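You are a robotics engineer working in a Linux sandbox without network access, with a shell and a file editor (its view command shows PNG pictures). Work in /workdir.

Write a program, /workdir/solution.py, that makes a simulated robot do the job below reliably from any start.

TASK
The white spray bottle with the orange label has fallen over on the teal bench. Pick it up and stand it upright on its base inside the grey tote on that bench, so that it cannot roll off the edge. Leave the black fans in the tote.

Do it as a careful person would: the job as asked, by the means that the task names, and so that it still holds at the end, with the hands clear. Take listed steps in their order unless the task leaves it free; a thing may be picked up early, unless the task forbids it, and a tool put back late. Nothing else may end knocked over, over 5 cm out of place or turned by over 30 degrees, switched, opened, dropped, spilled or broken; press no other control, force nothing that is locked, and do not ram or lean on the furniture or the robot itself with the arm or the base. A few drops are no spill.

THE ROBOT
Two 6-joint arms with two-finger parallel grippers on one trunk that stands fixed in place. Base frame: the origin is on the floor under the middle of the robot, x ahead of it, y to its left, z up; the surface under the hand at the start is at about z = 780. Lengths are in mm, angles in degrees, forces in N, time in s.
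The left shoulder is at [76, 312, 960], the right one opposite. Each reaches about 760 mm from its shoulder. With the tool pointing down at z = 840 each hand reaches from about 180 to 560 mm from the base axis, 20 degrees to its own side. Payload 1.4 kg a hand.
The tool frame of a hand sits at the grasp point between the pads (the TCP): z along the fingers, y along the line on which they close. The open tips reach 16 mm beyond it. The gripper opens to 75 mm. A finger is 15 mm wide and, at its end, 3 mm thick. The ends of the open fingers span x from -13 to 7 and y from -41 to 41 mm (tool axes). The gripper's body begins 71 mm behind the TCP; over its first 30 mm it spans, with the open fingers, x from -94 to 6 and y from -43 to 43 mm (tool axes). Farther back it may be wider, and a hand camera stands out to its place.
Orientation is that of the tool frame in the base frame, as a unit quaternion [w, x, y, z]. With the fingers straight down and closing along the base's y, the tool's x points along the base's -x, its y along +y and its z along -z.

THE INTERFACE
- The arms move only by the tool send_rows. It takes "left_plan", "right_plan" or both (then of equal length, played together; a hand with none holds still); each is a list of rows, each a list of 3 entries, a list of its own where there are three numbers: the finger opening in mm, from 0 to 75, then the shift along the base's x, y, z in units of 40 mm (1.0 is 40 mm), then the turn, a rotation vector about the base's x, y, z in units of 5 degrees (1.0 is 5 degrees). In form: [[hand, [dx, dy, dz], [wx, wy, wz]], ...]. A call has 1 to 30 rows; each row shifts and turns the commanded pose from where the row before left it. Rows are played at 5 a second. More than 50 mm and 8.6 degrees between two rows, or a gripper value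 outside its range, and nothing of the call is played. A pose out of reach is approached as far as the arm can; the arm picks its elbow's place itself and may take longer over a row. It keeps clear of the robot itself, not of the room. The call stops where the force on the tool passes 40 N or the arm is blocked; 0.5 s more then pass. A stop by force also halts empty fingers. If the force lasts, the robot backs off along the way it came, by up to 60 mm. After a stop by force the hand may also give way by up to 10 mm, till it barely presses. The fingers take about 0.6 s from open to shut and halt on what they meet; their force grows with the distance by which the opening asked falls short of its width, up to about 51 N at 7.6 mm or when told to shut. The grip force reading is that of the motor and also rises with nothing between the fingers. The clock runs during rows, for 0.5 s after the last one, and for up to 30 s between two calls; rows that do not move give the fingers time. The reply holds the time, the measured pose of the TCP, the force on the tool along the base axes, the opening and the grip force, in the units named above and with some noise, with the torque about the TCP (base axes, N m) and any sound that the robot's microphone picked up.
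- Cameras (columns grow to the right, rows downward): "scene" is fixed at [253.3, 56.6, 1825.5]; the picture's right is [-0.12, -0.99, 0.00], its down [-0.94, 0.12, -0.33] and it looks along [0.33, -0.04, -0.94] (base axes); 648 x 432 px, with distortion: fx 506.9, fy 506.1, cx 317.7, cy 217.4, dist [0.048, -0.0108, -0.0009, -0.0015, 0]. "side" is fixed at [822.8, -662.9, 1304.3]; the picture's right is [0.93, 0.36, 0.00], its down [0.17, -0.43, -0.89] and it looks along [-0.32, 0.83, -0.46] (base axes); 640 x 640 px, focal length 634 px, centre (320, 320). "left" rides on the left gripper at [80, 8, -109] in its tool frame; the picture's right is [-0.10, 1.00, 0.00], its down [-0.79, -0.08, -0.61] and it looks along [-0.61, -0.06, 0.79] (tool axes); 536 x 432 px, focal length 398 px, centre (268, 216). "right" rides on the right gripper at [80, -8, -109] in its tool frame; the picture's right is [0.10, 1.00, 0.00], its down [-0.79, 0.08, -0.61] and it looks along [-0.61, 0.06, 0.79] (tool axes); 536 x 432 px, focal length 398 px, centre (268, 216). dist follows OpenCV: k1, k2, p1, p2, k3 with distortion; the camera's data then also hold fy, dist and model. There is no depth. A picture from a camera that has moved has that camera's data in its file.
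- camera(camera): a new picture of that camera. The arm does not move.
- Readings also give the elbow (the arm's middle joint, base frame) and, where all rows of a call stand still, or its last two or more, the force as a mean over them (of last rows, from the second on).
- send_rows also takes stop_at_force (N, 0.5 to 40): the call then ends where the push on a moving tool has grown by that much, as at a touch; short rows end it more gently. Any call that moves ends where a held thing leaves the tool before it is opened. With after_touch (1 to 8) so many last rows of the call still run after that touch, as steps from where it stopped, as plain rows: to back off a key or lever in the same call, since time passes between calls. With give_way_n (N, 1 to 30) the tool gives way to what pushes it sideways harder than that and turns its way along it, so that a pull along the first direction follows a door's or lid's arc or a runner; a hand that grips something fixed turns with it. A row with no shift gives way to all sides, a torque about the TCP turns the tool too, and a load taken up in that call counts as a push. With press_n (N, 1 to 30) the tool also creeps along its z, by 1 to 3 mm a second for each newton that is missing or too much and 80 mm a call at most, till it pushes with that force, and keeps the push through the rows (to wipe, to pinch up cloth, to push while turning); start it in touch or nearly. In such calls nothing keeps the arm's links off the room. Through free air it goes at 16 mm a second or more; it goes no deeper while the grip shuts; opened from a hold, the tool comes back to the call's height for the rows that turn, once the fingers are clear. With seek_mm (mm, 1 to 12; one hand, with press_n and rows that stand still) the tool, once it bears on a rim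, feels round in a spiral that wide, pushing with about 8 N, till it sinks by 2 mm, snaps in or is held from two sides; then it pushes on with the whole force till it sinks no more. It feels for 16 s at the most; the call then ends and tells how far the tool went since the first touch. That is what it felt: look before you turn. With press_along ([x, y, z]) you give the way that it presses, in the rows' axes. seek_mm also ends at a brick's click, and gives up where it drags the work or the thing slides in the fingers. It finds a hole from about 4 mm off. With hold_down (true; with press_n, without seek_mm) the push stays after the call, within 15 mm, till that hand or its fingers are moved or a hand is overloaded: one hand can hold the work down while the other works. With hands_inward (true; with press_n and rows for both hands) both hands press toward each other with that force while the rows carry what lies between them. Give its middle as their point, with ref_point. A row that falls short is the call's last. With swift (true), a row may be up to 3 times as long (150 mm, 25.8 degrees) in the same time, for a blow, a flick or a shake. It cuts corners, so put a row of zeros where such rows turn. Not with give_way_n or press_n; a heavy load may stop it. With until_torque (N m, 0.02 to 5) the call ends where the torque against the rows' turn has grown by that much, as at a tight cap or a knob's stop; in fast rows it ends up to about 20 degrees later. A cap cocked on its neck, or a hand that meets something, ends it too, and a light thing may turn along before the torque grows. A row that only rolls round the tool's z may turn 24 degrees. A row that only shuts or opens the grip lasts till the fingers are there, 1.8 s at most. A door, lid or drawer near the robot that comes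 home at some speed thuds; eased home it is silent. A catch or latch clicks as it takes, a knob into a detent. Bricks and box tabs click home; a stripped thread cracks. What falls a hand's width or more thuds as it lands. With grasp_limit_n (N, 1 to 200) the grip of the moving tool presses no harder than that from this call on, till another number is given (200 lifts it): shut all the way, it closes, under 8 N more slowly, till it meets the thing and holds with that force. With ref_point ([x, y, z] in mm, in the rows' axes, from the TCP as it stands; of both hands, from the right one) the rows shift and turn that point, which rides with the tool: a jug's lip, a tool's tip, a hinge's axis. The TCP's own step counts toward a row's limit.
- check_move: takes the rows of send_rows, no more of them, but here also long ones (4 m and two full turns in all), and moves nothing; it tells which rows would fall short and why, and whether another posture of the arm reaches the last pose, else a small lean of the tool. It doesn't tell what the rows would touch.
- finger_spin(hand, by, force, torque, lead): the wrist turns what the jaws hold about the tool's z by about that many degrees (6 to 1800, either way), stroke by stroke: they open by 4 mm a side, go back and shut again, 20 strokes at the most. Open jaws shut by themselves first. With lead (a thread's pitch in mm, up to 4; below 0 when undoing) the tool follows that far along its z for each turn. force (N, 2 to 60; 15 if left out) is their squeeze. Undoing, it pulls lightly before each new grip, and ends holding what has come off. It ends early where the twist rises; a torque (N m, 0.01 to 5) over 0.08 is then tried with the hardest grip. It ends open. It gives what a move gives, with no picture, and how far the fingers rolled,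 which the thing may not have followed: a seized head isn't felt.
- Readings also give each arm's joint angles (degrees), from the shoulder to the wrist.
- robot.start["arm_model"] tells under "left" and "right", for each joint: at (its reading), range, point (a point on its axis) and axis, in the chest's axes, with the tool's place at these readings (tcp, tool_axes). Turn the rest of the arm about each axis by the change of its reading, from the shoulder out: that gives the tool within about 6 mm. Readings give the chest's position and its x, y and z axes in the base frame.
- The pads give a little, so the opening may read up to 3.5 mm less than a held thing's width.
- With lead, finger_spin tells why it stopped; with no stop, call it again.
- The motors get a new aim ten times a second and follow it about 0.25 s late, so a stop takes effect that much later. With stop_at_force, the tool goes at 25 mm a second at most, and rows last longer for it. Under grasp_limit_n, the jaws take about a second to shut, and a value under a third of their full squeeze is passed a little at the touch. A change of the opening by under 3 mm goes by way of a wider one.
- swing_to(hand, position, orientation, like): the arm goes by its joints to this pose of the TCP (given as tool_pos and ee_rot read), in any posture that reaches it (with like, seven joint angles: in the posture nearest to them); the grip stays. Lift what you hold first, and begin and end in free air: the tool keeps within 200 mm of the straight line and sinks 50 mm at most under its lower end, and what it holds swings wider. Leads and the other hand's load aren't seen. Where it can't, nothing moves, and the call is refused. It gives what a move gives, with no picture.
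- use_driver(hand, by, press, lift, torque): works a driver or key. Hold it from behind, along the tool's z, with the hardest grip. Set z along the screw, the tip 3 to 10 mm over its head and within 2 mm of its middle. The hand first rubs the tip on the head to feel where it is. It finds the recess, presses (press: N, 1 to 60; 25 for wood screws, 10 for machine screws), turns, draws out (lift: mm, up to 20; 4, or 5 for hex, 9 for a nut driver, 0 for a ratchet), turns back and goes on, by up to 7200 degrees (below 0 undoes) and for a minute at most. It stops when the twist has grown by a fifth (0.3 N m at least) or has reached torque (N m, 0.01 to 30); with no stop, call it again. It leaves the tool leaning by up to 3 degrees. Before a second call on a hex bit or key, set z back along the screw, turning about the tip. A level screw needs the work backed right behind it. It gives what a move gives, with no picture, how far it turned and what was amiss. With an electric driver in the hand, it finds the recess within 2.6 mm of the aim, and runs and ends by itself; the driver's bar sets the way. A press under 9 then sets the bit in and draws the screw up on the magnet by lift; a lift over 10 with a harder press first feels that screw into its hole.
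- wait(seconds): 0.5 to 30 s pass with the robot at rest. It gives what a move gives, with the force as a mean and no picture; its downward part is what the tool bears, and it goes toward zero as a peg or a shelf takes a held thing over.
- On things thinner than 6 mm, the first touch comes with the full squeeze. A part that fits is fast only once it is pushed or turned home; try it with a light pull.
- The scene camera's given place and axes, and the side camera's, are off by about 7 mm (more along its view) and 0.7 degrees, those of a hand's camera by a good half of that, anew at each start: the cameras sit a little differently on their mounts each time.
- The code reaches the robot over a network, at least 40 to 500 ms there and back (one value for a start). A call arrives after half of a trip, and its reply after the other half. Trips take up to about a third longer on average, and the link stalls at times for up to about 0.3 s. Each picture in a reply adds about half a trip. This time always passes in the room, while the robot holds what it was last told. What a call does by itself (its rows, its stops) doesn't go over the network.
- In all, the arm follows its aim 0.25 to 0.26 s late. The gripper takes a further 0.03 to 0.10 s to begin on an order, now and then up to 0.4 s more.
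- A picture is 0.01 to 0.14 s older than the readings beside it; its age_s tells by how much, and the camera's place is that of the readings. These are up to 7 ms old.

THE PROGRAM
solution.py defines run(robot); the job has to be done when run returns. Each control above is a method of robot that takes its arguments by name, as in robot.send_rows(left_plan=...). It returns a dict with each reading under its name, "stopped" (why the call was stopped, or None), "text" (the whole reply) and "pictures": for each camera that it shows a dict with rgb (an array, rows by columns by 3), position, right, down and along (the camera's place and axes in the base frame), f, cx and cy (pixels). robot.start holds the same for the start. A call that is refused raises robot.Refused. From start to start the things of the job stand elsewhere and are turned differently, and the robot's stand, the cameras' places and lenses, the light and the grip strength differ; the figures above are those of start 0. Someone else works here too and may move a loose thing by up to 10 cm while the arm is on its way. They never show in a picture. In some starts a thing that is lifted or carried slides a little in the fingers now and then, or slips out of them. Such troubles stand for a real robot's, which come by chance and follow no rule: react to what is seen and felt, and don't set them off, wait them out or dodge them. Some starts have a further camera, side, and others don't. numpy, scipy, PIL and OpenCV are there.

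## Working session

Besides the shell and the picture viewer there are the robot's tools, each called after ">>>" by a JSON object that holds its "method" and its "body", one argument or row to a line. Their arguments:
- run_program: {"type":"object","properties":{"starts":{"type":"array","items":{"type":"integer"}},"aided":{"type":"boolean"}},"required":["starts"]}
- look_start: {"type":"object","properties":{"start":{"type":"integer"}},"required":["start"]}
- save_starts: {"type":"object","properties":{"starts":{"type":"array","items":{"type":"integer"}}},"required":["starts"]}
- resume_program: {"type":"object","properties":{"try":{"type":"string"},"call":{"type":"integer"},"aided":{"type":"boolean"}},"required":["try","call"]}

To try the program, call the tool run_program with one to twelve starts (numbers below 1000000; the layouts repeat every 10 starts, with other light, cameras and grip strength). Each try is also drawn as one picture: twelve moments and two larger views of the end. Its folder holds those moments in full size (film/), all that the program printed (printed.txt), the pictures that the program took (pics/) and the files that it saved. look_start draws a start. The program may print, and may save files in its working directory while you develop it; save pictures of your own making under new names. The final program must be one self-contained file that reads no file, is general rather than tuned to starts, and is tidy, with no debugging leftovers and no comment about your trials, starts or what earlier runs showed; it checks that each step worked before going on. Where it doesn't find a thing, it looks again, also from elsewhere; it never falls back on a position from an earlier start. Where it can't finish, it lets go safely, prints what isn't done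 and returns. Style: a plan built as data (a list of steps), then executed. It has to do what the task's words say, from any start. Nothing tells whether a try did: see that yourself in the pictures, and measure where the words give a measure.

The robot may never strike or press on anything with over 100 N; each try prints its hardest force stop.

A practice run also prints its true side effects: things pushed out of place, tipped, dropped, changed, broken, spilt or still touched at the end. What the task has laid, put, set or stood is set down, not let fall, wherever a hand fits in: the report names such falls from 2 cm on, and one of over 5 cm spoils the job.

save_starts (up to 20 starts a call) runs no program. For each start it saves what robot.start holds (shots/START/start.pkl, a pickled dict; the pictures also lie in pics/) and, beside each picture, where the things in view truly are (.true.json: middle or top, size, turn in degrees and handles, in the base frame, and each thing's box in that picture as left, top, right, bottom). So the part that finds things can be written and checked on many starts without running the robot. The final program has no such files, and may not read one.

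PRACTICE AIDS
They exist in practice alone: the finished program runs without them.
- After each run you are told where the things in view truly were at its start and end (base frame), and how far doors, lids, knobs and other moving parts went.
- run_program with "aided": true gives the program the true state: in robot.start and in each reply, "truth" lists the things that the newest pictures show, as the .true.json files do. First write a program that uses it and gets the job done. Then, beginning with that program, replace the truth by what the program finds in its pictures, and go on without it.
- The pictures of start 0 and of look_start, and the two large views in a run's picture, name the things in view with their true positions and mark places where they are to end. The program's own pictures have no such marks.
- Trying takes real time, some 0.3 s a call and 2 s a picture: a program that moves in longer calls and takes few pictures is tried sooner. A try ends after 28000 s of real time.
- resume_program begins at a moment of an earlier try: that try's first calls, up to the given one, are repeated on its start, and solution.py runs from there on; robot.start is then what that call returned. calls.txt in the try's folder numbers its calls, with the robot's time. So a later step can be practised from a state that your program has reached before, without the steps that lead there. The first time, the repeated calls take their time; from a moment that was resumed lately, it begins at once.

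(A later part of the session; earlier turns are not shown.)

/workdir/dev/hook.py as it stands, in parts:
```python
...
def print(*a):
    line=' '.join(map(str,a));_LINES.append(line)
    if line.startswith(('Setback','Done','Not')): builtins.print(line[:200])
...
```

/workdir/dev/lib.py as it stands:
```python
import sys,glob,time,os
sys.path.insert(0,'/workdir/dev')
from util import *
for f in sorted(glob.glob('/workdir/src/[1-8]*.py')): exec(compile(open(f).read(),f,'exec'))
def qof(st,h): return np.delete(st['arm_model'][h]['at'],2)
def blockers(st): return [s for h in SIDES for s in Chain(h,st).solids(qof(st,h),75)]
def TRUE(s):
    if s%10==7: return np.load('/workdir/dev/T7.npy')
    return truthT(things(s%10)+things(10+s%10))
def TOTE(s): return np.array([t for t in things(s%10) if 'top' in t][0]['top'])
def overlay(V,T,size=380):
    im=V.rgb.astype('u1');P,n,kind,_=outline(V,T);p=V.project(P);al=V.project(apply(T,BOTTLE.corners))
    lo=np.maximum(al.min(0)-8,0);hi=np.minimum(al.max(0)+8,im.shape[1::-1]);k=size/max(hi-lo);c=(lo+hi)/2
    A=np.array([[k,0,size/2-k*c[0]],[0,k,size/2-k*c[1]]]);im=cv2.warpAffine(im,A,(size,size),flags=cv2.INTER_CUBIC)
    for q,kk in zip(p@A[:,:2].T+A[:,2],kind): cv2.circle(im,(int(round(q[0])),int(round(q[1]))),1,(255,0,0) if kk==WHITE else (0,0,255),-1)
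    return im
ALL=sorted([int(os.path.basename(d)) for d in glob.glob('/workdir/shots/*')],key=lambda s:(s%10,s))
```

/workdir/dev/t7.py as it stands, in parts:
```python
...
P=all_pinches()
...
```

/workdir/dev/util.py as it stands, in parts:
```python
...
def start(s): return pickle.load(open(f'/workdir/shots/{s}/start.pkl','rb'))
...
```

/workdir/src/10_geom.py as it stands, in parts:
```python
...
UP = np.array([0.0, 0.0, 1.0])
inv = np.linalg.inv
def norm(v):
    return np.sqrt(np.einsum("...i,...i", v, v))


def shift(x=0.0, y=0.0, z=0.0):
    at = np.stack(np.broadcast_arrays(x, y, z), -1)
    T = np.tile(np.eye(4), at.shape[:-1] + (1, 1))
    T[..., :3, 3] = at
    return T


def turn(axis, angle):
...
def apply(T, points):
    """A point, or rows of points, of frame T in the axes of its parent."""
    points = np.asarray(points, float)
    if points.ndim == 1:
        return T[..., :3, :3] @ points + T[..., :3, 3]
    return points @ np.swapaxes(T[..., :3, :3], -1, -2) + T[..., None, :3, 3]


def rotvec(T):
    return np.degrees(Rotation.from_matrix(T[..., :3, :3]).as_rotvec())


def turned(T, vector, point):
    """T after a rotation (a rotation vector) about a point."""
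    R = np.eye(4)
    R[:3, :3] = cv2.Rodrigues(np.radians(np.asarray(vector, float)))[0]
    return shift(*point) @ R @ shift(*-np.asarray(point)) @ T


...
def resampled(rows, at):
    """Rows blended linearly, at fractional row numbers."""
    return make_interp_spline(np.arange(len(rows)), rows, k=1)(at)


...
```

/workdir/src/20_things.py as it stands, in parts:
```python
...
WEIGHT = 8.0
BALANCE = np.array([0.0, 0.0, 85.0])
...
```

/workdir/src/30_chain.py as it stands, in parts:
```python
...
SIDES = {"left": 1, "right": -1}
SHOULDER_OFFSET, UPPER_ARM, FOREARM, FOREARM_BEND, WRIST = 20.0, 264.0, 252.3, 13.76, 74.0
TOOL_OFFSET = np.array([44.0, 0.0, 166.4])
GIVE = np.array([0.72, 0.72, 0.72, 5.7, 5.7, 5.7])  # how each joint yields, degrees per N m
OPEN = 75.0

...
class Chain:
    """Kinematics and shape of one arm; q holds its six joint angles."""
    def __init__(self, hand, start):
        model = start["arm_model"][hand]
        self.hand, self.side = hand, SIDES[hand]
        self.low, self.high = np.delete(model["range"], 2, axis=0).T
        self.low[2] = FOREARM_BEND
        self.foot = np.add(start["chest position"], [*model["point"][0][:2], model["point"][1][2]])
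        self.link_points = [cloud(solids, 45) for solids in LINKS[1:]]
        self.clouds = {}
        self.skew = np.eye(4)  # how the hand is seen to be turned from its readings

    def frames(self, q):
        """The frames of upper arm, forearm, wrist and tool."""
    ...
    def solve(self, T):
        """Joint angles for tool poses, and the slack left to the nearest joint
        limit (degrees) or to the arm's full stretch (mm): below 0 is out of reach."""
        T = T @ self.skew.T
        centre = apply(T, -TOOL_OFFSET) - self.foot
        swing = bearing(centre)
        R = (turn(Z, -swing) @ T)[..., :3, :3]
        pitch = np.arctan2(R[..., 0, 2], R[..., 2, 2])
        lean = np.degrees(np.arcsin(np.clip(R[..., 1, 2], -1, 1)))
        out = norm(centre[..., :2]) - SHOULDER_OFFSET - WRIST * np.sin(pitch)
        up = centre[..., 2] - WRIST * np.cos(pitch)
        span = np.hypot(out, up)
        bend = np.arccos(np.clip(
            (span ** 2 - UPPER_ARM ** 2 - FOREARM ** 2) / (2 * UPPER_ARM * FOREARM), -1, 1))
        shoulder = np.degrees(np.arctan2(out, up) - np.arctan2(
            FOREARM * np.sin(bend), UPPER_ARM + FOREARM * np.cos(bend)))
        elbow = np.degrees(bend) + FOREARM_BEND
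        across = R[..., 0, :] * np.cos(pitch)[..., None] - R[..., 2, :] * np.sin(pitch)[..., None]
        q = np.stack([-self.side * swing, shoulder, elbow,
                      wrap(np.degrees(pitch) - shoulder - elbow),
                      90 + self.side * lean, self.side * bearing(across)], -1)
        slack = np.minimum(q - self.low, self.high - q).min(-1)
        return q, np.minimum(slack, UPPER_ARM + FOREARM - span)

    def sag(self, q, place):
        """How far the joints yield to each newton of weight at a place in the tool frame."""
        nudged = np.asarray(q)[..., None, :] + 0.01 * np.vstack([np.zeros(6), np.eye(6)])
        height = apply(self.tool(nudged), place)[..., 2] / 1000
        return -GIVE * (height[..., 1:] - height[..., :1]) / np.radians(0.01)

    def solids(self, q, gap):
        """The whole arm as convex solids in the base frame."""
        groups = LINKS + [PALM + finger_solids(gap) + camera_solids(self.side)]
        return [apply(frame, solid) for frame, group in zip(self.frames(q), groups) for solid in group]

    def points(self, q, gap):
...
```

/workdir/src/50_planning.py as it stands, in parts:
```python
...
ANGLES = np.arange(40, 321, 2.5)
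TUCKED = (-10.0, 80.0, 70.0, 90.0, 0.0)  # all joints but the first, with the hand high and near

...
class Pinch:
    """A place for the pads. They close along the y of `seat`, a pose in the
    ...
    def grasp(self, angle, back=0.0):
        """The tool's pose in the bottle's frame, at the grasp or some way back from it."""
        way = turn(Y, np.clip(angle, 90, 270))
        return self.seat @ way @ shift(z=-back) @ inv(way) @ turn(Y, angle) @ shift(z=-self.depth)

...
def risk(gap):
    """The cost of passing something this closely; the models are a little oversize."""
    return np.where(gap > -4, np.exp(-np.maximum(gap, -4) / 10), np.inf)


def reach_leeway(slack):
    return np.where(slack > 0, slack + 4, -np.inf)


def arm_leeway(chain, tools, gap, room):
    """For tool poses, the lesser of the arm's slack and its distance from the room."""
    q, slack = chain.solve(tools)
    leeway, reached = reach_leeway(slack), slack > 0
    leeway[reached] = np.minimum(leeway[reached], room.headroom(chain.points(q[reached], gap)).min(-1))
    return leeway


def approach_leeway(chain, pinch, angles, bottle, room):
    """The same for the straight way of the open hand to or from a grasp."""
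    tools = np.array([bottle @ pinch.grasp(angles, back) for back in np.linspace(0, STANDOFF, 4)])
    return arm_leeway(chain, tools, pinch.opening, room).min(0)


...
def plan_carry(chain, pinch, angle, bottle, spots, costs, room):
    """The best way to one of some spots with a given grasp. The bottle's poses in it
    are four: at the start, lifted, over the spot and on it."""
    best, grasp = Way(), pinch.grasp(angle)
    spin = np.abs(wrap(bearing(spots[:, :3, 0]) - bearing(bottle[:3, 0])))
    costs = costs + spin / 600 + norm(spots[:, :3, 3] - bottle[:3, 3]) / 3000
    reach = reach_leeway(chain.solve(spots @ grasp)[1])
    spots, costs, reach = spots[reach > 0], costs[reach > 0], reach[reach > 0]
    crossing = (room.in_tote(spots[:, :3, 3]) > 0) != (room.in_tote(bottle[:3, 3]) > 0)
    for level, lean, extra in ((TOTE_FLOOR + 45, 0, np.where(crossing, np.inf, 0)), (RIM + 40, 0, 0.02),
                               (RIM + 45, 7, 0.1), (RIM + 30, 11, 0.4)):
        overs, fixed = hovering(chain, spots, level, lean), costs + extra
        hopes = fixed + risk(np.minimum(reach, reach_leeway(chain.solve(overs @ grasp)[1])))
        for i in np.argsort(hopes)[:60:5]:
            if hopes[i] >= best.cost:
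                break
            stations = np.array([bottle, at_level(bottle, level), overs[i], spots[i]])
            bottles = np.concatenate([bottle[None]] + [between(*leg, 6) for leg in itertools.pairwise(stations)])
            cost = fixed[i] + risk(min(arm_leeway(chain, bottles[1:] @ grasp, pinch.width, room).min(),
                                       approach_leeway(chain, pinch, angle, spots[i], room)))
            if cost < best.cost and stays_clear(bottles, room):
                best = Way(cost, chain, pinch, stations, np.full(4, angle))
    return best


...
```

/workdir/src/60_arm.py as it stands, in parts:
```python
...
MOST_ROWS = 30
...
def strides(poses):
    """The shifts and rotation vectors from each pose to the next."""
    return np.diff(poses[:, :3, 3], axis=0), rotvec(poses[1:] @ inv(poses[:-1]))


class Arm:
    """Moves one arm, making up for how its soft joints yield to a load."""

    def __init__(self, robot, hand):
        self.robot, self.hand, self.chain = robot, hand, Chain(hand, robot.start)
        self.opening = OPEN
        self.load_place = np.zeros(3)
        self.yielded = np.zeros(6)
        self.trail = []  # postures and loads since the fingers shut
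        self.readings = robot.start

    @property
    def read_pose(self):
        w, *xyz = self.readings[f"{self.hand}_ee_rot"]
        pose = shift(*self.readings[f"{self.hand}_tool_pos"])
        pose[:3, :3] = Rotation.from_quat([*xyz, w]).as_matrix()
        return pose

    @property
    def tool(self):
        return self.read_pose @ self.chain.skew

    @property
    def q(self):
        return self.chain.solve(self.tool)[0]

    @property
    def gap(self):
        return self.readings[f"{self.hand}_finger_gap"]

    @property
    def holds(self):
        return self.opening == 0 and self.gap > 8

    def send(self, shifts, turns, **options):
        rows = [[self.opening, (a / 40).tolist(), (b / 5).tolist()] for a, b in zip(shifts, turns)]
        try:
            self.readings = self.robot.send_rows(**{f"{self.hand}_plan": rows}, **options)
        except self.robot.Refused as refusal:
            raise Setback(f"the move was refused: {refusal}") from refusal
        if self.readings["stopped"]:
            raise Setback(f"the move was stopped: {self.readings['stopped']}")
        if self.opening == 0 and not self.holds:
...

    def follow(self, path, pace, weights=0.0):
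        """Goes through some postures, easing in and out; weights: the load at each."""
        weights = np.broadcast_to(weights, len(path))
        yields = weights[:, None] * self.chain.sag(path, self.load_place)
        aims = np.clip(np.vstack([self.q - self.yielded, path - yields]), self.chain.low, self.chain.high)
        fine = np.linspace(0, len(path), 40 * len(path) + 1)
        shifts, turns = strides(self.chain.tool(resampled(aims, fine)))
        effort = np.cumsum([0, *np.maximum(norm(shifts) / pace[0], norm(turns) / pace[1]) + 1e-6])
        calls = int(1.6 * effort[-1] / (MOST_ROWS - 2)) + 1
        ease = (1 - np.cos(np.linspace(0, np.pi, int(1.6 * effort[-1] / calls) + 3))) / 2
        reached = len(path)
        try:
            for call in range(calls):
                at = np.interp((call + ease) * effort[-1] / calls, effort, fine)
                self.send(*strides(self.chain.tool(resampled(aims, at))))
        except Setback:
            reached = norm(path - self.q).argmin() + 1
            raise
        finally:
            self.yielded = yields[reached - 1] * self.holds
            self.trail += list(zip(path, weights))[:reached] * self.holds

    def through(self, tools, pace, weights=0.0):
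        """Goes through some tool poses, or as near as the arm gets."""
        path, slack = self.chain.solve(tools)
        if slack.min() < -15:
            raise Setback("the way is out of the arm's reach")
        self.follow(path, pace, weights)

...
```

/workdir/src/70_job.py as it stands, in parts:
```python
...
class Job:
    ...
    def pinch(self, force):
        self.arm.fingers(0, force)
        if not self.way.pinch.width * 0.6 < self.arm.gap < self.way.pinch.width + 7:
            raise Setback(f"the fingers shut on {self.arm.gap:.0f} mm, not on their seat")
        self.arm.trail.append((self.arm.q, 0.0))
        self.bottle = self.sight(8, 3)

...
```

```bash
cd /workdir; grep -E "DEV|trip|Setback|way" runs/010_start5/dev.txt | cut -c1-200 | head -60
```

```text
   way 0.99 left seat [ -2.   0. 248.] az 0 ang 90.0->90.0 end [732.   0. 784.] up [ 0.  0. 57.] yaw -30 top 945 lean 7 6s
   DEV rows 4 {'grasp_limit_n': 200.0} dt 2.4 lag 5 rot 0.4 dq [-0.3  0.7 -0.7  0.4 -0.2  0. ] z 1019 stop None
   DEV rows 6 {} dt 2.4 lag 67 rot 11.3 dq [-0.  -2.2 -2.  -7.2  0.1 -0.3] z 1022 stop None
   DEV rows 12 {} dt 3.0 lag 87 rot 13.9 dq [-0.2 -2.7 -3.8 -7.4  0.   0.1] z 1158 stop None
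DEV lean -8
   DEV rows 1 {} dt 0.9 lag 87 rot 13.9 dq [-0.2 -2.7 -3.8 -7.4  0.2  0. ] z 1158 stop None
   DEV rows 7 {} dt 1.9 lag 87 rot 13.9 dq [-0.2 -2.7 -3.7 -7.5  0.2  0. ] z 1158 stop None
DEV lean -5
   DEV rows 2 {} dt 1.1 lag 97 rot 16.0 dq [-0.1 -3.8 -2.5 -9.9  0.4 -0.4] z 1152 stop None
   DEV rows 7 {} dt 2.0 lag 98 rot 16.0 dq [-0.1 -3.8 -2.6 -9.8  0.5 -0.4] z 1151 stop None
DEV lean -2
   DEV rows 2 {} dt 1.0 lag 100 rot 16.3 dq [ -0.   -3.9  -2.5 -10.1   0.4  -0.3] z 1153 stop None
   DEV rows 7 {} dt 2.5 lag 173 rot 29.7 dq [ -0.1  -6.3  -4.5 -19.    0.7  -0.6] z 1079 stop stopped in row 7 (left hand): the arm was blocked; the comma
trip the move was stopped: stopped in row 7 (left hand): the arm was blocked; the commanded pose is now the measured one
   DEV rows 12 {} dt 3.0 lag 33 rot 3.2 dq [-0.1 -7.   7.8 -3.3 -0.6  1. ] z 1226 stop None
DEV lean 0
   DEV rows 4 {'swift': True} dt 2.0 lag 136 rot 21.5 dq [  0.1 -12.6   7.2 -15.7  -0.5   0.9] z 1125 stop stopped in row 4 (left hand): the arm was blocked; the comma
trip the move was stopped: stopped in row 4 (left hand): the arm was blocked; the commanded pose is now the measured one
   DEV rows 9 {} dt 2.9 lag 107 rot 16.7 dq [ -0.3  -9.    3.4 -10.9  -0.8   0.5] z 1141 stop stopped in row 9 (left hand): the arm was blocked; the comma
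trip back the move was stopped: stopped in row 9 (left hand): the arm was blocked; the commanded pose is now the measured one
DEV lean 0
   DEV rows 9 {'give_way_n': 30} dt 2.9 lag 128 rot 20.6 dq [  0.2 -11.    5.8 -15.4  -0.   -0.1] z 1131 stop stopped in row 9 (left hand): the arm was blocked; the comma
trip the move was stopped: stopped in row 9 (left hand): the arm was blocked; the commanded pose is now the measured one
   DEV rows 9 {} dt 2.9 lag 108 rot 17.1 dq [ -0.2  -8.8   3.1 -11.   -0.4   0.9] z 1139 stop stopped in row 9 (left hand): the arm was blocked; the comma
trip back the move was stopped: stopped in row 9 (left hand): the arm was blocked; the commanded pose is now the measured one
DEV lean 0
   DEV rows 9 {'stop_at_force': 40} dt 5.9 lag 125 rot 20.5 dq [  0.2 -10.7   6.  -15.9  -0.1  -0.2] z 1135 stop stopped in row 9 (left hand): the arm was blocked; the comma
trip the move was stopped: stopped in row 9 (left hand): the arm was blocked; the commanded pose is now the measured one
   DEV rows 9 {} dt 2.9 lag 111 rot 17.6 dq [ -0.1  -8.4   2.1 -11.1  -0.2   0.6] z 1136 stop stopped in row 9 (left hand): the arm was blocked; the comma
trip back the move was stopped: stopped in row 9 (left hand): the arm was blocked; the commanded pose is now the measured one
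DEV lean 0
   DEV rows 9 {'until_torque': 5} dt 2.9 lag 131 rot 21.0 dq [  0.3 -11.    5.7 -15.7  -0.   -0. ] z 1129 stop stopped in row 9 (left hand): the arm was blocked; the comma
trip the move was stopped: stopped in row 9 (left hand): the arm was blocked; the commanded pose is now the measured one
   DEV rows 9 {} dt 2.5 lag 34 rot 2.5 dq [-0.2 -6.1  5.1 -1.  -0.5  0.7] z 1222 stop None
   DEV rows 8 {} dt 2.7 lag 108 rot 19.2 dq [  0.4  -9.5   8.2 -17.9  -0.9   0. ] z 1144 stop stopped in row 8 (left hand): the arm was blocked; the comma
trip the move was stopped: stopped in row 8 (left hand): the arm was blocked; the commanded pose is now the measured one
   DEV rows 8 {} dt 2.2 lag 26 rot 2.3 dq [-0.4 -3.7  1.8  0.4 -1.6  0.8] z 1224 stop None
   DEV rows 8 {} dt 2.7 lag 106 rot 19.4 dq [  0.2  -7.7   5.4 -16.9  -1.6   0.2] z 1143 stop stopped in row 8 (left hand): the arm was blocked; the comma
trip the move was stopped: stopped in row 8 (left hand): the arm was blocked; the commanded pose is now the measured one
   DEV rows 8 {} dt 2.3 lag 19 rot 1.7 dq [-0.5 -3.3  2.   0.9 -1.9  0.6] z 1232 stop None
   DEV rows 8 {} dt 2.7 lag 107 rot 19.5 dq [ -0.1  -8.1   5.9 -17.2  -1.8   0. ] z 1142 stop stopped in row 8 (left hand): the arm was blocked; the comma
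trip the move was stopped: stopped in row 8 (left hand): the arm was blocked; the commanded pose is now the measured one
   DEV rows 8 {} dt 2.2 lag 17 rot 1.4 dq [-0.7 -3.5  2.8  0.7 -2.   0.6] z 1236 stop None
   DEV rows 8 {} dt 2.7 lag 93 rot 17.3 dq [ -0.1  -7.8   6.9 -16.2  -2.1   0.3] z 1158 stop stopped in row 8 (left hand): the arm was blocked; the comma
trip the move was stopped: stopped in row 8 (left hand): the arm was blocked; the commanded pose is now the measured one
   DEV rows 7 {} dt 2.0 lag 25 rot 2.0 dq [-0.7 -3.   0.7  0.7 -1.8  0.4] z 1224 stop None
   DEV rows 8 {} dt 2.7 lag 101 rot 18.5 dq [ -0.   -6.8   4.4 -15.9  -1.7   0.1] z 1147 stop stopped in row 8 (left hand): the arm was blocked; the comma
trip the move was stopped: stopped in row 8 (left hand): the arm was blocked; the commanded pose is now the measured one
   DEV rows 8 {} dt 2.8 lag 90 rot 15.1 dq [-0.8 -5.4  0.1 -9.5 -1.7  0.6] z 1156 stop stopped in row 8 (left hand): the arm was blocked; the comma
trip back the move was stopped: stopped in row 8 (left hand): the arm was blocked; the commanded pose is now the measured one
   DEV rows 12 {} dt 3.5 lag 127 rot 21.9 dq [  0.3  -9.7   6.4 -18.8  -0.4  -0.8] z 1144 stop stopped in row 12 (left hand): the arm was blocked; the comm
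trip the move was stopped: stopped in row 12 (left hand): the arm was blocked; the commanded pose is now the measured one
   DEV rows 4 {} dt 2.0 lag 110 rot 19.2 dq [ -0.2  -6.1   0.3 -12.9  -0.5   1. ] z 1032 stop stopped in row 4 (left hand): the arm was blocked; the comma
Setback: the move was stopped: stopped in row 4 (left hand): the arm was blocked; the commanded pose is now the measured one
   way 0.99 left seat [ -2.   0. 248.] az 0 ang 90.0->90.0 end [730.  -2. 784.] up [ 0.  0. 57.] yaw -30 top 945 lean 7 1s
   DEV rows 4 {'grasp_limit_n': 200.0} dt 2.4 lag 94 rot 17.0 dq [-0.1  7.7 -3.7 12.7 -0.3 -0.8] z 1019 stop None
   DEV rows 12 {} dt 3.6 lag 15 rot 1.8 dq [ 0.  -2.7  3.7 -2.7 -0.6 -0.1] z 1079 stop None
   DEV rows 12 {} dt 3.0 lag 26 rot 1.4 dq [-0.3 -6.4  7.5 -1.1 -1.6  0.5] z 1240 stop None
DEV lean -8
   DEV rows 1 {} dt 0.8 lag 25 rot 1.3 dq [-0.3 -6.3  7.4 -1.1 -1.6  0.5] z 1240 stop None
```

```bash
cd /workdir; cat dev/t7.py; cat dev/util.py | head -50; cat > dev/t11.py <<'EOF'
from lib import *
np.set_printoptions(suppress=True,precision=1,linewidth=200)
ch=Chain('left',start(5));print(ch.foot)
B=shift(625,156,771);P=Pinch(shift(-2,0,248),24,75,3,20,0);T0=B@P.grasp(90);place=apply(inv(T0)@B,BALANCE)
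for lean in (-8,-5,-2,0):
    T=shift(z=140)@T0;T=turned(T,-lean*np.cross(UP,T0[:3,2]),T[:3,3]);q=ch.solve(T)[0];s=8*ch.sag(q,place);print(lean,q,s,norm(s).round(2))
EOF
cd dev; python3 t11.py
```

```text
from lib import *
np.set_printoptions(suppress=True,linewidth=200,precision=2)
def ROOM(s):
    t=shift(*TOTE(s)[:2]);return Room(t,t[:2,3]+np.array([(70,-124),(56,1),(72,122)]))
def desc(w,room):
    if w.chain is None: return 'NONE'
    tools=w.bottles@w.pinch.grasp(w.angles);q,sl=w.chain.solve(tools)
    return f"cost {w.cost:.2f} {w.chain.hand} seat {w.pinch.seat[:3,3]} az {bearing(w.pinch.seat[:3,0]):.0f} ang {w.angles[0]}->{w.angles[-1]} pitch {180-tilt(tools[0]):.0f}->{180-tilt(tools[-1]):.0f} end {w.bottles[-1][:3,3].round()} yaw {bearing(w.bottles[-1][:3,0]):.0f} top {w.bottles[:,2,3].max():.0f} gap {room.gap_to(w.bottles[-1]):.0f} slack {sl.min():.0f} lee {arm_leeway(w.chain,tools,w.pinch.width,room).min():.0f}"
P=all_pinches()
if __name__=='__main__':
  for s in range(8):
    st=start(s);chains=[Chain(h,st) for h in SIDES];room=ROOM(s);B=TRUE(s);t=time.time()
    if tilt(B)>10:
        w=plan_raise(chains,P,B,room);print(s,'raise',desc(w,room),round(time.time()-t,1));t=time.time()
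        if w.chain is None: continue
        print('   ',w.angles)
        B=w.bottles[-1]
    w=plan_transfer(chains,P,B,*tote_spots(room),room);print(s,'carry',desc(w,room),round(time.time()-t,1))
import numpy as np,cv2,pickle,json,glob,os
def proj(c,P):
    d=np.asarray(P,float)-c['position'];x=d@np.array(c['right']);y=d@np.array(c['down']);z=d@np.array(c['along'])
    x=x/z;y=y/z
    if 'dist' in c:
        k1,k2,p1,p2,k3=c['dist'];r=x*x+y*y;g=1+k1*r+k2*r*r+k3*r**3
        x,y=x*g+2*p1*x*y+p2*(r+2*x*x),y*g+p1*(r+2*y*y)+2*p2*x*y
    return np.stack([c['cx']+c['f']*x,c['cy']+c.get('fy',c['f'])*y],-1)
def truth_pose(things):
    b=[t for t in things if t['name']=='spray bottle'];t=[t for t in things if 'trigger' in t['name']]
    if not b: return None
    b=b[0];c=np.array(b['centre'])
    if t:
        t=t[0];y=-np.array(t['axis']);y/=np.linalg.norm(y)
        v=np.array(t['pivot'])-c;v-=y*(v@y);v/=np.linalg.norm(v)
        a=np.arctan2(32,113);z=v*np.cos(a)+np.cross(y,v)*np.sin(a)
        R=np.column_stack([np.cross(y,z),y,z])
        return c-135*z,R
    return c,None
def start(s): return pickle.load(open(f'/workdir/shots/{s}/start.pkl','rb'))
def things(s):
    out=[]
    for f in glob.glob(f'/workdir/shots/{s}/pics/*.true.json'): out+=json.load(open(f))['things']
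    return out
def rectify(c,p,R,k=3,x0=-75,x1=75,z0=-15,z1=285,y=0):
    X,Z=np.meshgrid(np.arange(x0,x1,1/k),np.arange(z1,z0,-1/k))
    uv=proj(c,p+X[...,None]*R[:,0]+Z[...,None]*R[:,2]+y*R[:,1]).astype('f4')
    im=cv2.remap(c['rgb'],uv[...,0]-.5,uv[...,1]-.5,cv2.INTER_CUBIC)
    g=im.copy()
    for x in range(-70,x1,10): cv2.line(g,(int((x-x0)*k),0),(int((x-x0)*k),im.shape[0]),(255,0,0) if x%50==0 else (0,0,255),1)
    for z in range(-10,z1,10):
        cv2.line(g,(0,int((z1-z)*k)),(im.shape[1],int((z1-z)*k)),(255,0,0) if z%50==0 else (0,0,255),1)
    im=cv2.addWeighted(im,.75,g,.25,0)
    for z in range(0,z1,50): cv2.putText(im,str(z),(2,int((z1-z)*k)),0,.4,(255,255,0))
    return im
def save(f,im): cv2.imwrite(f,im[...,::-1])
def truthT(things):
    r=truth_pose(things)
    if r is None or r[1] is None: return None
    T=np.eye(4);T[:3,:3]=r[1];T[:3,3]=r[0]+3.5*r[1][:,0];return T
def grid(ims,cols):
    ims=list(ims)
    while len(ims)%cols: ims.append(np.zeros_like(ims[0]))
    return np.vstack([np.hstack(ims[i:i+cols]) for i in range(0,len(ims),cols)])
[ 59.8 300.  960.1]
-8 [ 19.7  18.2  79.7   0.6 109.5   2.9] [-0.   3.1  2.6  9.4 -0.3 -0. ] 10.24
-5 [ 19.9  17.1  83.9  -5.8 109.8   1.8] [-0.   3.2  2.7  9.9 -0.2 -0. ] 10.74
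-2 [ 20.   16.4  87.8 -12.  110.    0.7] [-0.   3.2  2.8 10.4 -0.1 -0. ] 11.23
0 [ 20.1  16.1  90.1 -16.2 110.1  -0. ] [-0.   3.2  2.8 10.7 -0.  -0. ] 11.54
```

```bash
cd /workdir; python3 - <<'EOF'
import re
p='src/30_chain.py';s=open(p).read()
old=s[s.index("    def sag(self"):s.index("    def solids(self")]
new='''    def sag(self, q, place):
        """How far the joints yield to each newton of weight at a place in the tool frame."""
        upper, fore, wrist, tool = self.frames(q)
        load = apply(tool, place)
        joints = [(upper, Y, 0), (upper, Y, 1), (fore, Y, 1), (wrist @ shift(z=-WRIST), Y, 1),
                  (wrist, X, -self.side), (tool @ self.skew.T @ shift(*-TOOL_OFFSET), Z, -self.side)]
        torques = [sense * np.cross(load - frame[..., :3, 3], frame[..., :3, axis])[..., 2]
                   for frame, axis, sense in joints]
        return GIVE * np.stack(torques, -1) / 1000

'''
open('/tmp/oldsag.py','w').write("class C:\n"+old)
open(p,'w').write(s.replace(old,new))
EOF
cd dev; cat > t11.py <<'EOF'
from lib import *
exec(open('/tmp/oldsag.py').read())
np.set_printoptions(suppress=True,precision=2,linewidth=200)
for h in SIDES:
    ch=Chain(h,start(5));ch.skew=turn(X,3)@turn(Y,-4);q=np.array([[10,20,80,-10,120,30],[-20,-5,60,40,70,-50]]);pl=np.array([100,20,30.])
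    print(ch.sag(q,pl),C.sag(ch,q,pl))
EOF
python3 t11.py
```

```text
[[ 0.    0.45  0.38  1.59  0.   -0.31]
 [ 0.    0.32  0.34  1.71 -0.02  0.67]] [[-0.    0.45  0.38  1.59 -0.   -0.31]
 [-0.    0.32  0.34  1.71 -0.02  0.67]]
[[ 0.    0.46  0.39  1.68  0.   -0.49]
 [ 0.    0.31  0.33  1.65 -0.01  0.53]] [[-0.    0.46  0.39  1.68 -0.   -0.49]
 [-0.    0.31  0.33  1.65 -0.01  0.53]]
```

```bash
cd /workdir; python3 - <<'EOF'
p='src/50_planning.py';s=open(p).read()
s=s.replace('''def approach_leeway(''','''def load_leeway(chain, bottles, grasp):
    """For poses of the hanging bottle, the lesser of the arm's slack and the strain it has to spare."""
    q, slack = chain.solve(bottles @ grasp)
    leeway, reached = reach_leeway(slack), slack > 0
    sag = WEIGHT * norm(chain.sag(q[reached], apply(inv(grasp), BALANCE)))
    leeway[reached] = np.minimum(leeway[reached], 20 * (MOST_SAG - sag))
    return leeway


def approach_leeway(''')
s=s.replace('''TUCKED = (''','''MOST_SAG = 10.3  # joints that yield by much more than this in all end a move as blocked
TUCKED = (''')
s=s.replace('''    reach = reach_leeway(chain.solve(spots @ grasp)[1])
''','''    reach = load_leeway(chain, spots, grasp)
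''')
s=s.replace('''np.minimum(reach, reach_leeway(chain.solve(overs @ grasp)[1]))''','''np.minimum(reach, load_leeway(chain, overs, grasp))''')
s=s.replace('''            cost = fixed[i] + risk(min(arm_leeway(chain, bottles[1:] @ grasp, pinch.width, room).min(),
''','''            cost = fixed[i] + risk(min(arm_leeway(chain, bottles[1:] @ grasp, pinch.width, room).min(),
                                       load_leeway(chain, bottles, grasp).min(),
''')
open(p,'w').write(s)
EOF
cd dev; sed -i 's/lee {arm_leeway(w.chain,tools,w.pinch.width,room).min():.0f}"/lee {arm_leeway(w.chain,tools,w.pinch.width,room).min():.0f} load {load_leeway(w.chain,w.bottles,w.pinch.grasp(w.angles[0])).round() if len(w.bottles)<8 else 0} lean {tilt(w.bottles[-2]):.0f} q5 {q[[0,-1],4].round()}"/' t7.py; python3 t7.py
```

```text
0 carry cost 1.18 right seat [ -2.   0. 248.] az 0 ang 90.0->90.0 pitch 90->90 end [ 707. -114.  784.] yaw -30 top 945 gap 28 slack 10 lee 14 load [29. 28. 14. 32.] lean 7 q5 [145. 149.] 3.3
1 raise cost 0.75 left seat [ -2.   0. 248.] az 0 ang 252.5->132.5 pitch 17->48 end [453. 205. 780.] yaw -6 top 833 gap 74 slack 29 lee 18 load 0 lean 6 q5 [104.  98.] 0.8
    [252.5 247.5 237.5 227.5 215.  205.  195.  185.  177.5 170.  162.5 155.  150.  142.5 137.5 132.5]
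1 carry cost 2.60 left seat [ -2.   0. 248.] az 0 ang 120.0->120.0 pitch 60->60 end [658. 169. 784.] yaw 30 top 930 gap 12 slack 0 lee 4 load [22. 22.  4.  7.] lean 11 q5 [100. 133.] 2.3
2 carry cost 1.30 right seat [ -2.   0. 248.] az 0 ang 80.0->80.0 pitch 100->100 end [689. -48. 784.] yaw -15 top 940 gap 27 slack 9 lee 12 load [30. 30.  9.  9.] lean 0 q5 [147. 137.] 2.8
3 carry NONE 2.3
4 raise cost 0.74 left seat [ -2.   0. 255.] az 0 ang 257.5->127.5 pitch 13->52 end [465. 198. 780.] yaw -6 top 833 gap 62 slack 34 lee 28 load 0 lean 6 q5 [101.  99.] 0.6
    [257.5 247.5 237.5 227.5 215.  205.  195.  185.  177.5 170.  162.5 155.  147.5 140.  132.5 127.5]
4 carry cost 1.90 left seat [ -2.   0. 248.] az 0 ang 120.0->120.0 pitch 60->60 end [674. 350. 784.] yaw 45 top 930 gap 32 slack 2 lee 6 load [21. 22.  3.  8.] lean 11 q5 [100. 131.] 2.5
5 carry NONE 2.1
6 raise cost 0.70 left seat [ -2.   0. 255.] az 0 ang 257.5->130.0 pitch 13->50 end [510. 200. 780.] yaw -6 top 833 gap 67 slack 41 lee 28 load 0 lean 6 q5 [101.  97.] 0.8
    [257.5 247.5 237.5 227.5 217.5 207.5 197.5 187.5 180.  172.5 165.  157.5 150.  142.5 135.  130. ]
6 carry NONE 2.0
7 raise cost 5.34 left seat [  0.   0. 158.] az 90 ang 52.5->107.5 pitch 64->72 end [619. 168. 784.] yaw -86 top 809 gap 14 slack 5 lee 1 load 0 lean 4 q5 [105. 113.] 3.8
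    [ 52.5  57.5  62.5  70.   75.   82.5  87.5  92.5  97.5 102.5 105.  107.5 107.5 107.5 107.5 107.5]
7 carry NONE 0.3
```

```bash
cd /workdir; for r in 007_start0 008_start5 008_start6 008_start7 009_start5; do grep -m4 "move [lr]" runs/$r/dev.txt | cut -c1-170; echo; done; grep -E "Step|move|sight|observe|fingers|Setback" runs/008_start6/dev.txt | sed -n '14,50p' | cut -c1-210
```

```text
     move l t=16.0 n=1 w=0.0 at [ 309.  474. 1143.] err [-0.7 -0.9 -4.8] [-0.3  1.2 -0.2] dq [ 0.3  0.3  0.4  0.5  0.5 -0.2] gap 74.9 F [0.0, -0.2, -1.5]
     move r t=20.5 n=1 w=0.0 at [ 309. -474. 1143.] err [-0.4  1.  -5.3] [ 1.   1.  -0.1] dq [ 0.   0.5  0.3  0.6 -0.1  0.2] gap 75.1 F [0.7, 2.2, -1.8]
     move l t=44.7 n=2 w=0.0 at [ 510.  158. 1036.] err [0.8 0.  8.5] [-0.7 -1.1 -0.1] dq [-0.1 -0.6 -0.3 -0.3 -0.3  0.1] gap 74.9 F [-0.6, 0.6, 3.5]
     move l t=48.2 n=8 w=0.0 at [ 568.  153. 1015.] err [-3.4  0.9 -3. ] [-0.1 -0.2 -0.1] dq [ 0.1 -0.2  1.3 -1.4 -0.  -0. ] gap 74.9 F [-4.4, 1.8, -0.2]

     move l t=16.6 n=1 w=0.0 at [ 310.  474. 1142.] err [-0.1 -0.8 -5.3] [-0.9  1.  -0. ] dq [ 0.   0.6  0.2  0.6 -0.2  0.1] gap 75.0 F [1.1, -1.3, -2.9]
     move r t=20.4 n=1 w=0.0 at [ 312. -475. 1144.] err [ 2.2  0.1 -3.5] [0.1 0.4 0.1] dq [ 0.4  0.3  0.5 -0.4  0.3  0.2] gap 75.0 F [1.9, -0.1, 1.6]
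     move l t=49.2 n=2 w=0.0 at [261. 176. 954.] err [ 0.5 -0.5  5.8] [-0.3 -1.1 -0.3] dq [ 0.3 -1.  -0.4  0.4  0.3 -0.1] gap 75.0 F [2.0, -0.7, 1.9]
     move l t=52.8 n=8 w=0.0 at [282. 185. 894.] err [ 0.6 -1.3  1.5] [-0.  -0.1  0.4] dq [ 0.1  0.1 -0.4  0.4  0.1  0.6] gap 75.0 F [-1.3, -1.5, 1.5]

     move l t=22.4 n=1 w=0.0 at [ 310.  474. 1142.] err [ 0.7 -0.3 -5.9] [-0.5  0.9  0.2] dq [ 0.3  0.3  0.8 -0.1  0.4  0.3] gap 75.0 F [1.0, -0.4, -1.3]
     move r t=26.3 n=1 w=0.0 at [ 312. -476. 1143.] err [ 2.4 -1.2 -4.7] [0.2 0.6 0.1] dq [ 0.2  0.5  0.5 -0.4  0.3 -0. ] gap 75.1 F [1.7, 0.5, -1.6]
     move l t=61.1 n=1 w=0.0 at [730. 206. 991.] err [-2.2  1.8  8.6] [ 0.2 -0.3 -0.3] dq [-0.2 -1.2  0.5  0.4 -0.3 -0.4] gap 70.0 F [-7.2, 2.1, -0.4]
     move l t=67.6 n=8 w=0.0 at [ 632.  196. 1018.] err [  3.5  -2.3 -12.1] [ 0.3  0.8 -0.1] dq [ 0.2  1.7 -0.3 -0.5  0.1 -0. ] gap 70.0 F [4.8, -0.7, 0.3]

     move l t=16.7 n=1 w=0.0 at [ 308.  474. 1144.] err [-1.2 -1.1 -3.6] [-0.2  1.  -0.3] dq [ 0.2  0.2  0.3  0.5  0.3 -0.3] gap 74.9 F [-1.6, -1.4, -4.1]
     move r t=21.2 n=1 w=0.0 at [ 310. -474. 1143.] err [ 0.1  1.2 -4.9] [ 0.7  0.8 -0.3] dq [0.2 0.3 0.5 0.3 0.2 0.5] gap 75.1 F [2.2, -0.7, 3.1]
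     move l t=46.9 n=2 w=0.0 at [ 510.  157. 1036.] err [ 0.8 -0.3  7.8] [-0.7 -0.8 -0.2] dq [-0.1 -0.7 -0.5  0.2 -0.3  0.3] gap 74.9 F [-0.1, 0.9, 1.3]
     move l t=50.8 n=8 w=0.0 at [ 567.  156. 1010.] err [-3.3  0.9 -5.4] [ 0.  -0.1 -0.2] dq [ 0.   0.1  1.5 -1.7 -0.2 -0.1] gap 74.9 F [-4.7, 1.6, 0.3]

     fingers (0, 20) gap 31.2 force 19.3 at [288. 194. 839.]
Setback: the fingers shut on 31 mm, not on their seat
     fingers (75.0,) gap 75.3 force 0.1 at [288. 194. 839.]
     move l t=64.7 n=8 w=0.0 at [265. 183. 940.] err [-3.8  2.1 -6.4] [0.5 1.  0. ] dq [-0.   0.3  1.2 -0.4 -0.2 -0. ] gap 75.3 F [0.5, -0.7, -2.3]
     move l t=70.7 n=2 w=0.0 at [ 313.  472. 1153.] err [ 3.5 -2.4  5.1] [ 0.6 -0.9 -0.1] dq [ 0.9 -0.1 -0.6 -0.3  0.5  0.7] gap 75.3 F [1.3, -0.1, 0.4]
Step: go near the bottle
     fingers (75.0,) gap 75.3 force 0.0 at [ 313.  473. 1152.]
     move l t=93.4 n=2 w=0.0 at [269. 180. 951.] err [0.5 0.7 3.3] [-0.4 -0.   0.2] dq [-0.4 -0.3 -0.5  0.5 -0.4 -0.2] gap 75.3 F [0.2, 0.0, 1.4]
Step: check that it is still there
Step: close in on it
     sight a=0.92 moved [2.7 0.  3. ] [-0.5  0.5 -0. ] tcp_b [109.3  -0.2 277.8] z_b [-56.3   0.1 -10.4] | err head [13. -5.  3.] base [13. -3.  6.] rot [ 0.  -0.7  0.4] true tilt 88.6
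     move l t=96.8 n=8 w=0.0 at [283. 186. 893.] err [ 0.4 -1.1  0.6] [ 0.1 -0.9  0.5] dq [ 0.5 -0.4  0.3 -0.4  0.7  0.9] gap 75.3 F [-1.1, -1.3, 3.0]
     sight a=0.81 moved [-2.1 -0.2 -0.7] [ 0.2 -0.2  0.1] tcp_b [ 51.7  -0.6 261.5] z_b [-56.3   0.  -10.6] | err head [12. -4.  2.] base [12. -2.  8.] rot [ 0.7 -1.4  0.5] true tilt 88.6
     move l t=99.1 n=8 w=0.0 at [288. 194. 841.] err [-0.5  1.2 -1.2] [ 0.5  0.2 -0.4] dq [ 0.1  0.3 -0.   0.1  0.3 -0.4] gap 75.3 F [-1.4, 0.9, 2.1]
     sight a=0.88 moved [-1.4 -0.4 -1.9] [ 0.1 -0.2 -0.1] tcp_b [  1.5   1.6 254.5] z_b [-56.5   0.4  -9.6] | err head [10. -5.  0.] base [10. -3.  7.] rot [ 0.6 -1.4  0.3] true tilt 88.6
Step: pinch the bottle lightly
     fingers (0, 20) gap 24.1 force 20.6 at [284. 194. 841.]
     sight a=0.99 moved [-0.7  0.5  1.8] [-0.3  0.5  0.1] tcp_b [ -0.9   0.9 257.9] z_b [-56.6   0.4  -8.8] | err head [10. -5.  2.] base [10. -3.  5.] rot [ 0.7 -0.7  0.5] true tilt 88.5
Step: tip it up
     move l t=113.3 n=15 w=0.0 at [ 515.  200. 1036.] err [-2.   1.5 -1.2] [ 0.4 -0.4 -0.2] dq [-0.  -0.7  1.3 -0.9  0.1 -0.5] gap 24.3 F [-4.5, 1.2, -2.2]
Step: check that it stands
     sight a=0.94 moved [11.8 -2.  16.5] [-0.4 -1.9 -0.5] tcp_b [-16.7   0.6 241.1] z_b [ 40.9   0.5 -40.1] | err head [ 6. -4. 15.] base [11. -1. 16.] rot [ 0.6 -1.3  1.3] true tilt 1.2
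     observe [536. 192. 795.] up [-1.  1. 57.] yaw -8 skew [ 1.9  3.8 -3.9] offs [[1.0, 1.0, 0.0], [14.0, 2.0, 8.0]] tote [787. 146.] | err head [ 6. -4. 15.] base [ 6. -5. 15.] rot [-0.3 -0.  -0.3] true tilt 1
     move l t=116.1 n=8 w=0.0 at [ 520.  196. 1035.] err [ 0.9  0.3 15.6] [-0.9 -1.6 -0.2] dq [-0.3 -1.1 -1.2  0.6 -0.7  0. ] gap 24.3 F [-7.2, 2.5, 1.2]
     sight a=0.93 moved [0.5 0.1 0.1] [0.2 1.6 0. ] tcp_b [-16.8   0.5 240.5] z_b [ 42.    0.5 -38.9] | err head [ 5. -5. 14.] base [ 7. -9. 14.] rot [-0.8 -0.4 -0.4] true tilt 0.5
     observe [535. 190. 794.] up [ 0.  1. 57.] yaw -8 skew [ 1.6  4.1 -4. ] offs [[1.0, -1.0, -1.0], [14.0, 0.0, 7.0]] tote [786. 144.] | err head [ 5. -5. 14.] base [ 6. -8. 14.] rot [-0.7 -0.1 -0.2] true tilt
     move l t=118.8 n=8 w=0.0 at [ 531.  191. 1036.] err [12.4 -1.7 17.2] [-0.8 -3.5  0.3] dq [-0.1  0.2 -1.8 -2.   0.2 -0.1] gap 24.3 F [0.9, 0.2, 9.0]
     sight a=0.99 moved [ 1.  -0.1 -0.4] [0.7 6.4 0.2] tcp_b [-16.    0.5 239.3] z_b [ 46.1   0.4 -34. ] | err head [ 4. -7. 14.] base [ 5. -9. 14.] rot [-0.5 -0.1  0.3] true tilt 3.1
     observe [534. 189. 796.] up [ 3. -0. 57.] yaw -8 skew [ 2.   4.3 -3.5] offs [[-1.0, -2.0, -3.0], [13.0, -1.0, 6.0]] tote [784. 143.] | err head [ 4. -7. 14.] base [ 4. -8. 14.] rot [-0.2  0.1 -0.3] true ti
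     move l t=122.3 n=8 w=0.0 at [ 530.  190. 1035.] err [12.3 -2.5 17.9] [-0.9 -4.1  0.3] dq [ 0.   0.1 -1.  -3.2  0.4 -0.1] gap 24.3 F [1.5, 0.2, 9.5]
     sight a=0.98 moved [1.7 0.4 0.3] [0.9 7.5 0.2] tcp_b [-15.5   0.  237.2] z_b [ 50.2   0.2 -27.6] | err head [ 2. -6. 15.] base [  2. -10.  15.] rot [-1.  -0.1 -0.3] true tilt 3.6
     observe [532. 189. 797.] up [ 3. -0. 57.] yaw -8 skew [ 2.1  4.4 -3.1] offs [[-3.0, -3.0, -4.0], [11.0, -1.0, 8.0]] tote [781. 142.] | err head [ 2. -6. 15.] base [ 2. -9. 15.] rot [-0.7 -0.1 -0.7] true ti
     move l t=126.1 n=8 w=0.0 at [ 524.  190. 1033.] err [ 7.7 -1.1 17.9] [-0.8 -3.8  0.6] dq [ 0.2 -0.5 -0.5 -3.   0.9 -0. ] gap 24.3 F [0.2, 0.4, 9.4]
Setback: the bottle does not come to stand on its base
     move l t=137.4 n=48 w=0.0 at [247. 202. 841.] err [-36.7   8.3   0.6] [ 3.2  8.1 -2.6] dq [ 1.9  0.5  0.5  7.5 -1.3 -0.6] gap 23.9 F [3.8, -2.9, 6.2]grep: runs/007_start0/dev.txt: No such file or directory
```

```bash
cd /workdir; cp -r src src_v1; python3 - <<'EOF'
def sub(p,old,new):
    s=open(p).read();assert s.count(old)==1,(p,old,s.count(old));open(p,'w').write(s.replace(old,new))
def cut(p,a,b,new):
    s=open(p).read();i=s.index(a);j=s.index(b,i) if b else len(s);open(p,'w').write(s[:i]+new+s[j:])
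p='src/30_chain.py'
sub(p,"        self.skew = np.eye(4)  # how the hand is seen to be turned from its readings\n","")
sub(p," @ self.skew\n","\n")
sub(p,"        T = T @ self.skew.T\n","")
sub(p,"tool @ self.skew.T @","tool @")
sub(p,"GIVE = np.array([0.72, 0.72, 0.72, 5.7, 5.7, 5.7])  # how each joint yields, degrees per N m\n",
"GIVE = np.array([0.75, 0.75, 0.75, 5.2, 5.2, 5.2])  # how each joint yields, degrees per N m\nFRICTION = np.array([0.22, 0.65, 0.55, 0.65, 0.3, 0.18])  # how far each joint trails its aim\n")

p='src/60_arm.py'
cut(p,"class Arm:","    @property\n    def gap",'''class Arm:
    """Moves one arm, making up for its joints' friction and for how they yield to a load."""

    def __init__(self, robot, hand):
        self.robot, self.hand, self.chain = robot, hand, Chain(hand, robot.start)
        self.readings = robot.start
        self.opening = OPEN
        self.load_place = np.zeros(3)
        self.skew = np.zeros(6)  # how far the joints are seen to be from their readings
        self.yielded = np.zeros(6)  # how far the load holds them off their aims
        self.play = np.zeros(6)  # how far friction holds them back
        self.trail = []  # postures and loads since the fingers shut

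    @property
    def read_pose(self):
        w, *xyz = self.readings[f"{self.hand}_ee_rot"]
        pose = shift(*self.readings[f"{self.hand}_tool_pos"])
        pose[:3, :3] = Rotation.from_quat([*xyz, w]).as_matrix()
        return pose

    @property
    def q(self):
        return self.chain.solve(self.read_pose)[0] + self.skew

    @property
    def tool(self):
        return self.read_pose @ inv(self.chain.tool(self.q - self.skew)) @ self.chain.tool(self.q)

    def align(self, error):
        """Takes the wrist to be turned by this rotation vector from what was believed."""
        rates = rotvec(self.chain.tool(self.q + np.eye(6)[3:]) @ inv(self.chain.tool(self.q)))
        self.skew[3:] += np.linalg.solve(rates @ rates.T + 0.01 * np.eye(3), rates @ error)
        self.skew = np.clip(self.skew, -9, 9)

''')
cut(p,"    def follow(self","    def through(self",'''    def glide(self, path, weights, rows):
        """One call along some postures, which begin with the present one."""
        plays = [self.play]
        for step in np.diff(path, axis=0):
            plays.append(np.clip(plays[-1] + 5 * step, -FRICTION, FRICTION))
        yields = np.vstack([self.yielded, weights[1:, None] * self.chain.sag(path[1:], self.load_place)])
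        aims = resampled(path + plays - yields, rows)
        if weights[-1] >= WEIGHT:  # leaves part of the load to the friction, which moves nothing
            eased = np.where(np.abs(yields[-1]) > FRICTION, FRICTION * np.sign(yields[-1]), plays[-1])
            aims = np.vstack([aims, aims[-1] + np.outer(EASING, eased - plays[-1])])
            plays.append(eased)
        try:
            self.send(*strides(self.chain.tool(np.clip(aims - self.skew, self.chain.low, self.chain.high))))
            self.play = np.clip(plays[-1] + path[-1] - self.q, -FRICTION, FRICTION)
        finally:
            reached = norm(path - self.q).argmin() + 1 if self.readings["stopped"] else len(path)
            self.yielded = yields[reached - 1] * self.holds
            self.trail += list(zip(path, weights))[1:reached] * self.holds

    def follow(self, path, pace, weights=0.0):
        """Goes through some postures, easing in and out; weights: the load at each."""
        while True:
            weights = np.broadcast_to(weights, len(path))
            aims = np.vstack([self.q - self.yielded, path - weights[:, None] * self.chain.sag(path, self.load_place)])
            fine = np.linspace(0, len(path), 40 * len(path) + 1)
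            shifts, turns = strides(self.chain.tool(resampled(aims, fine)))
            effort = np.cumsum([0, *np.maximum(norm(shifts) / pace[0], norm(turns) / pace[1]) + 1e-6])
            calls = int(1.6 * effort[-1] / (MOST_ROWS - len(EASING) - 3)) + 1
            ease = (1 - np.cos(np.linspace(0, np.pi, int(1.6 * effort[-1] / calls) + 4))) / 2
            rows = np.interp(ease * effort[-1] / calls, effort, fine)
            self.glide(np.vstack([self.q, path]), np.array([0, *weights]), rows)

''')
EOF
```

```text
(no output)
```

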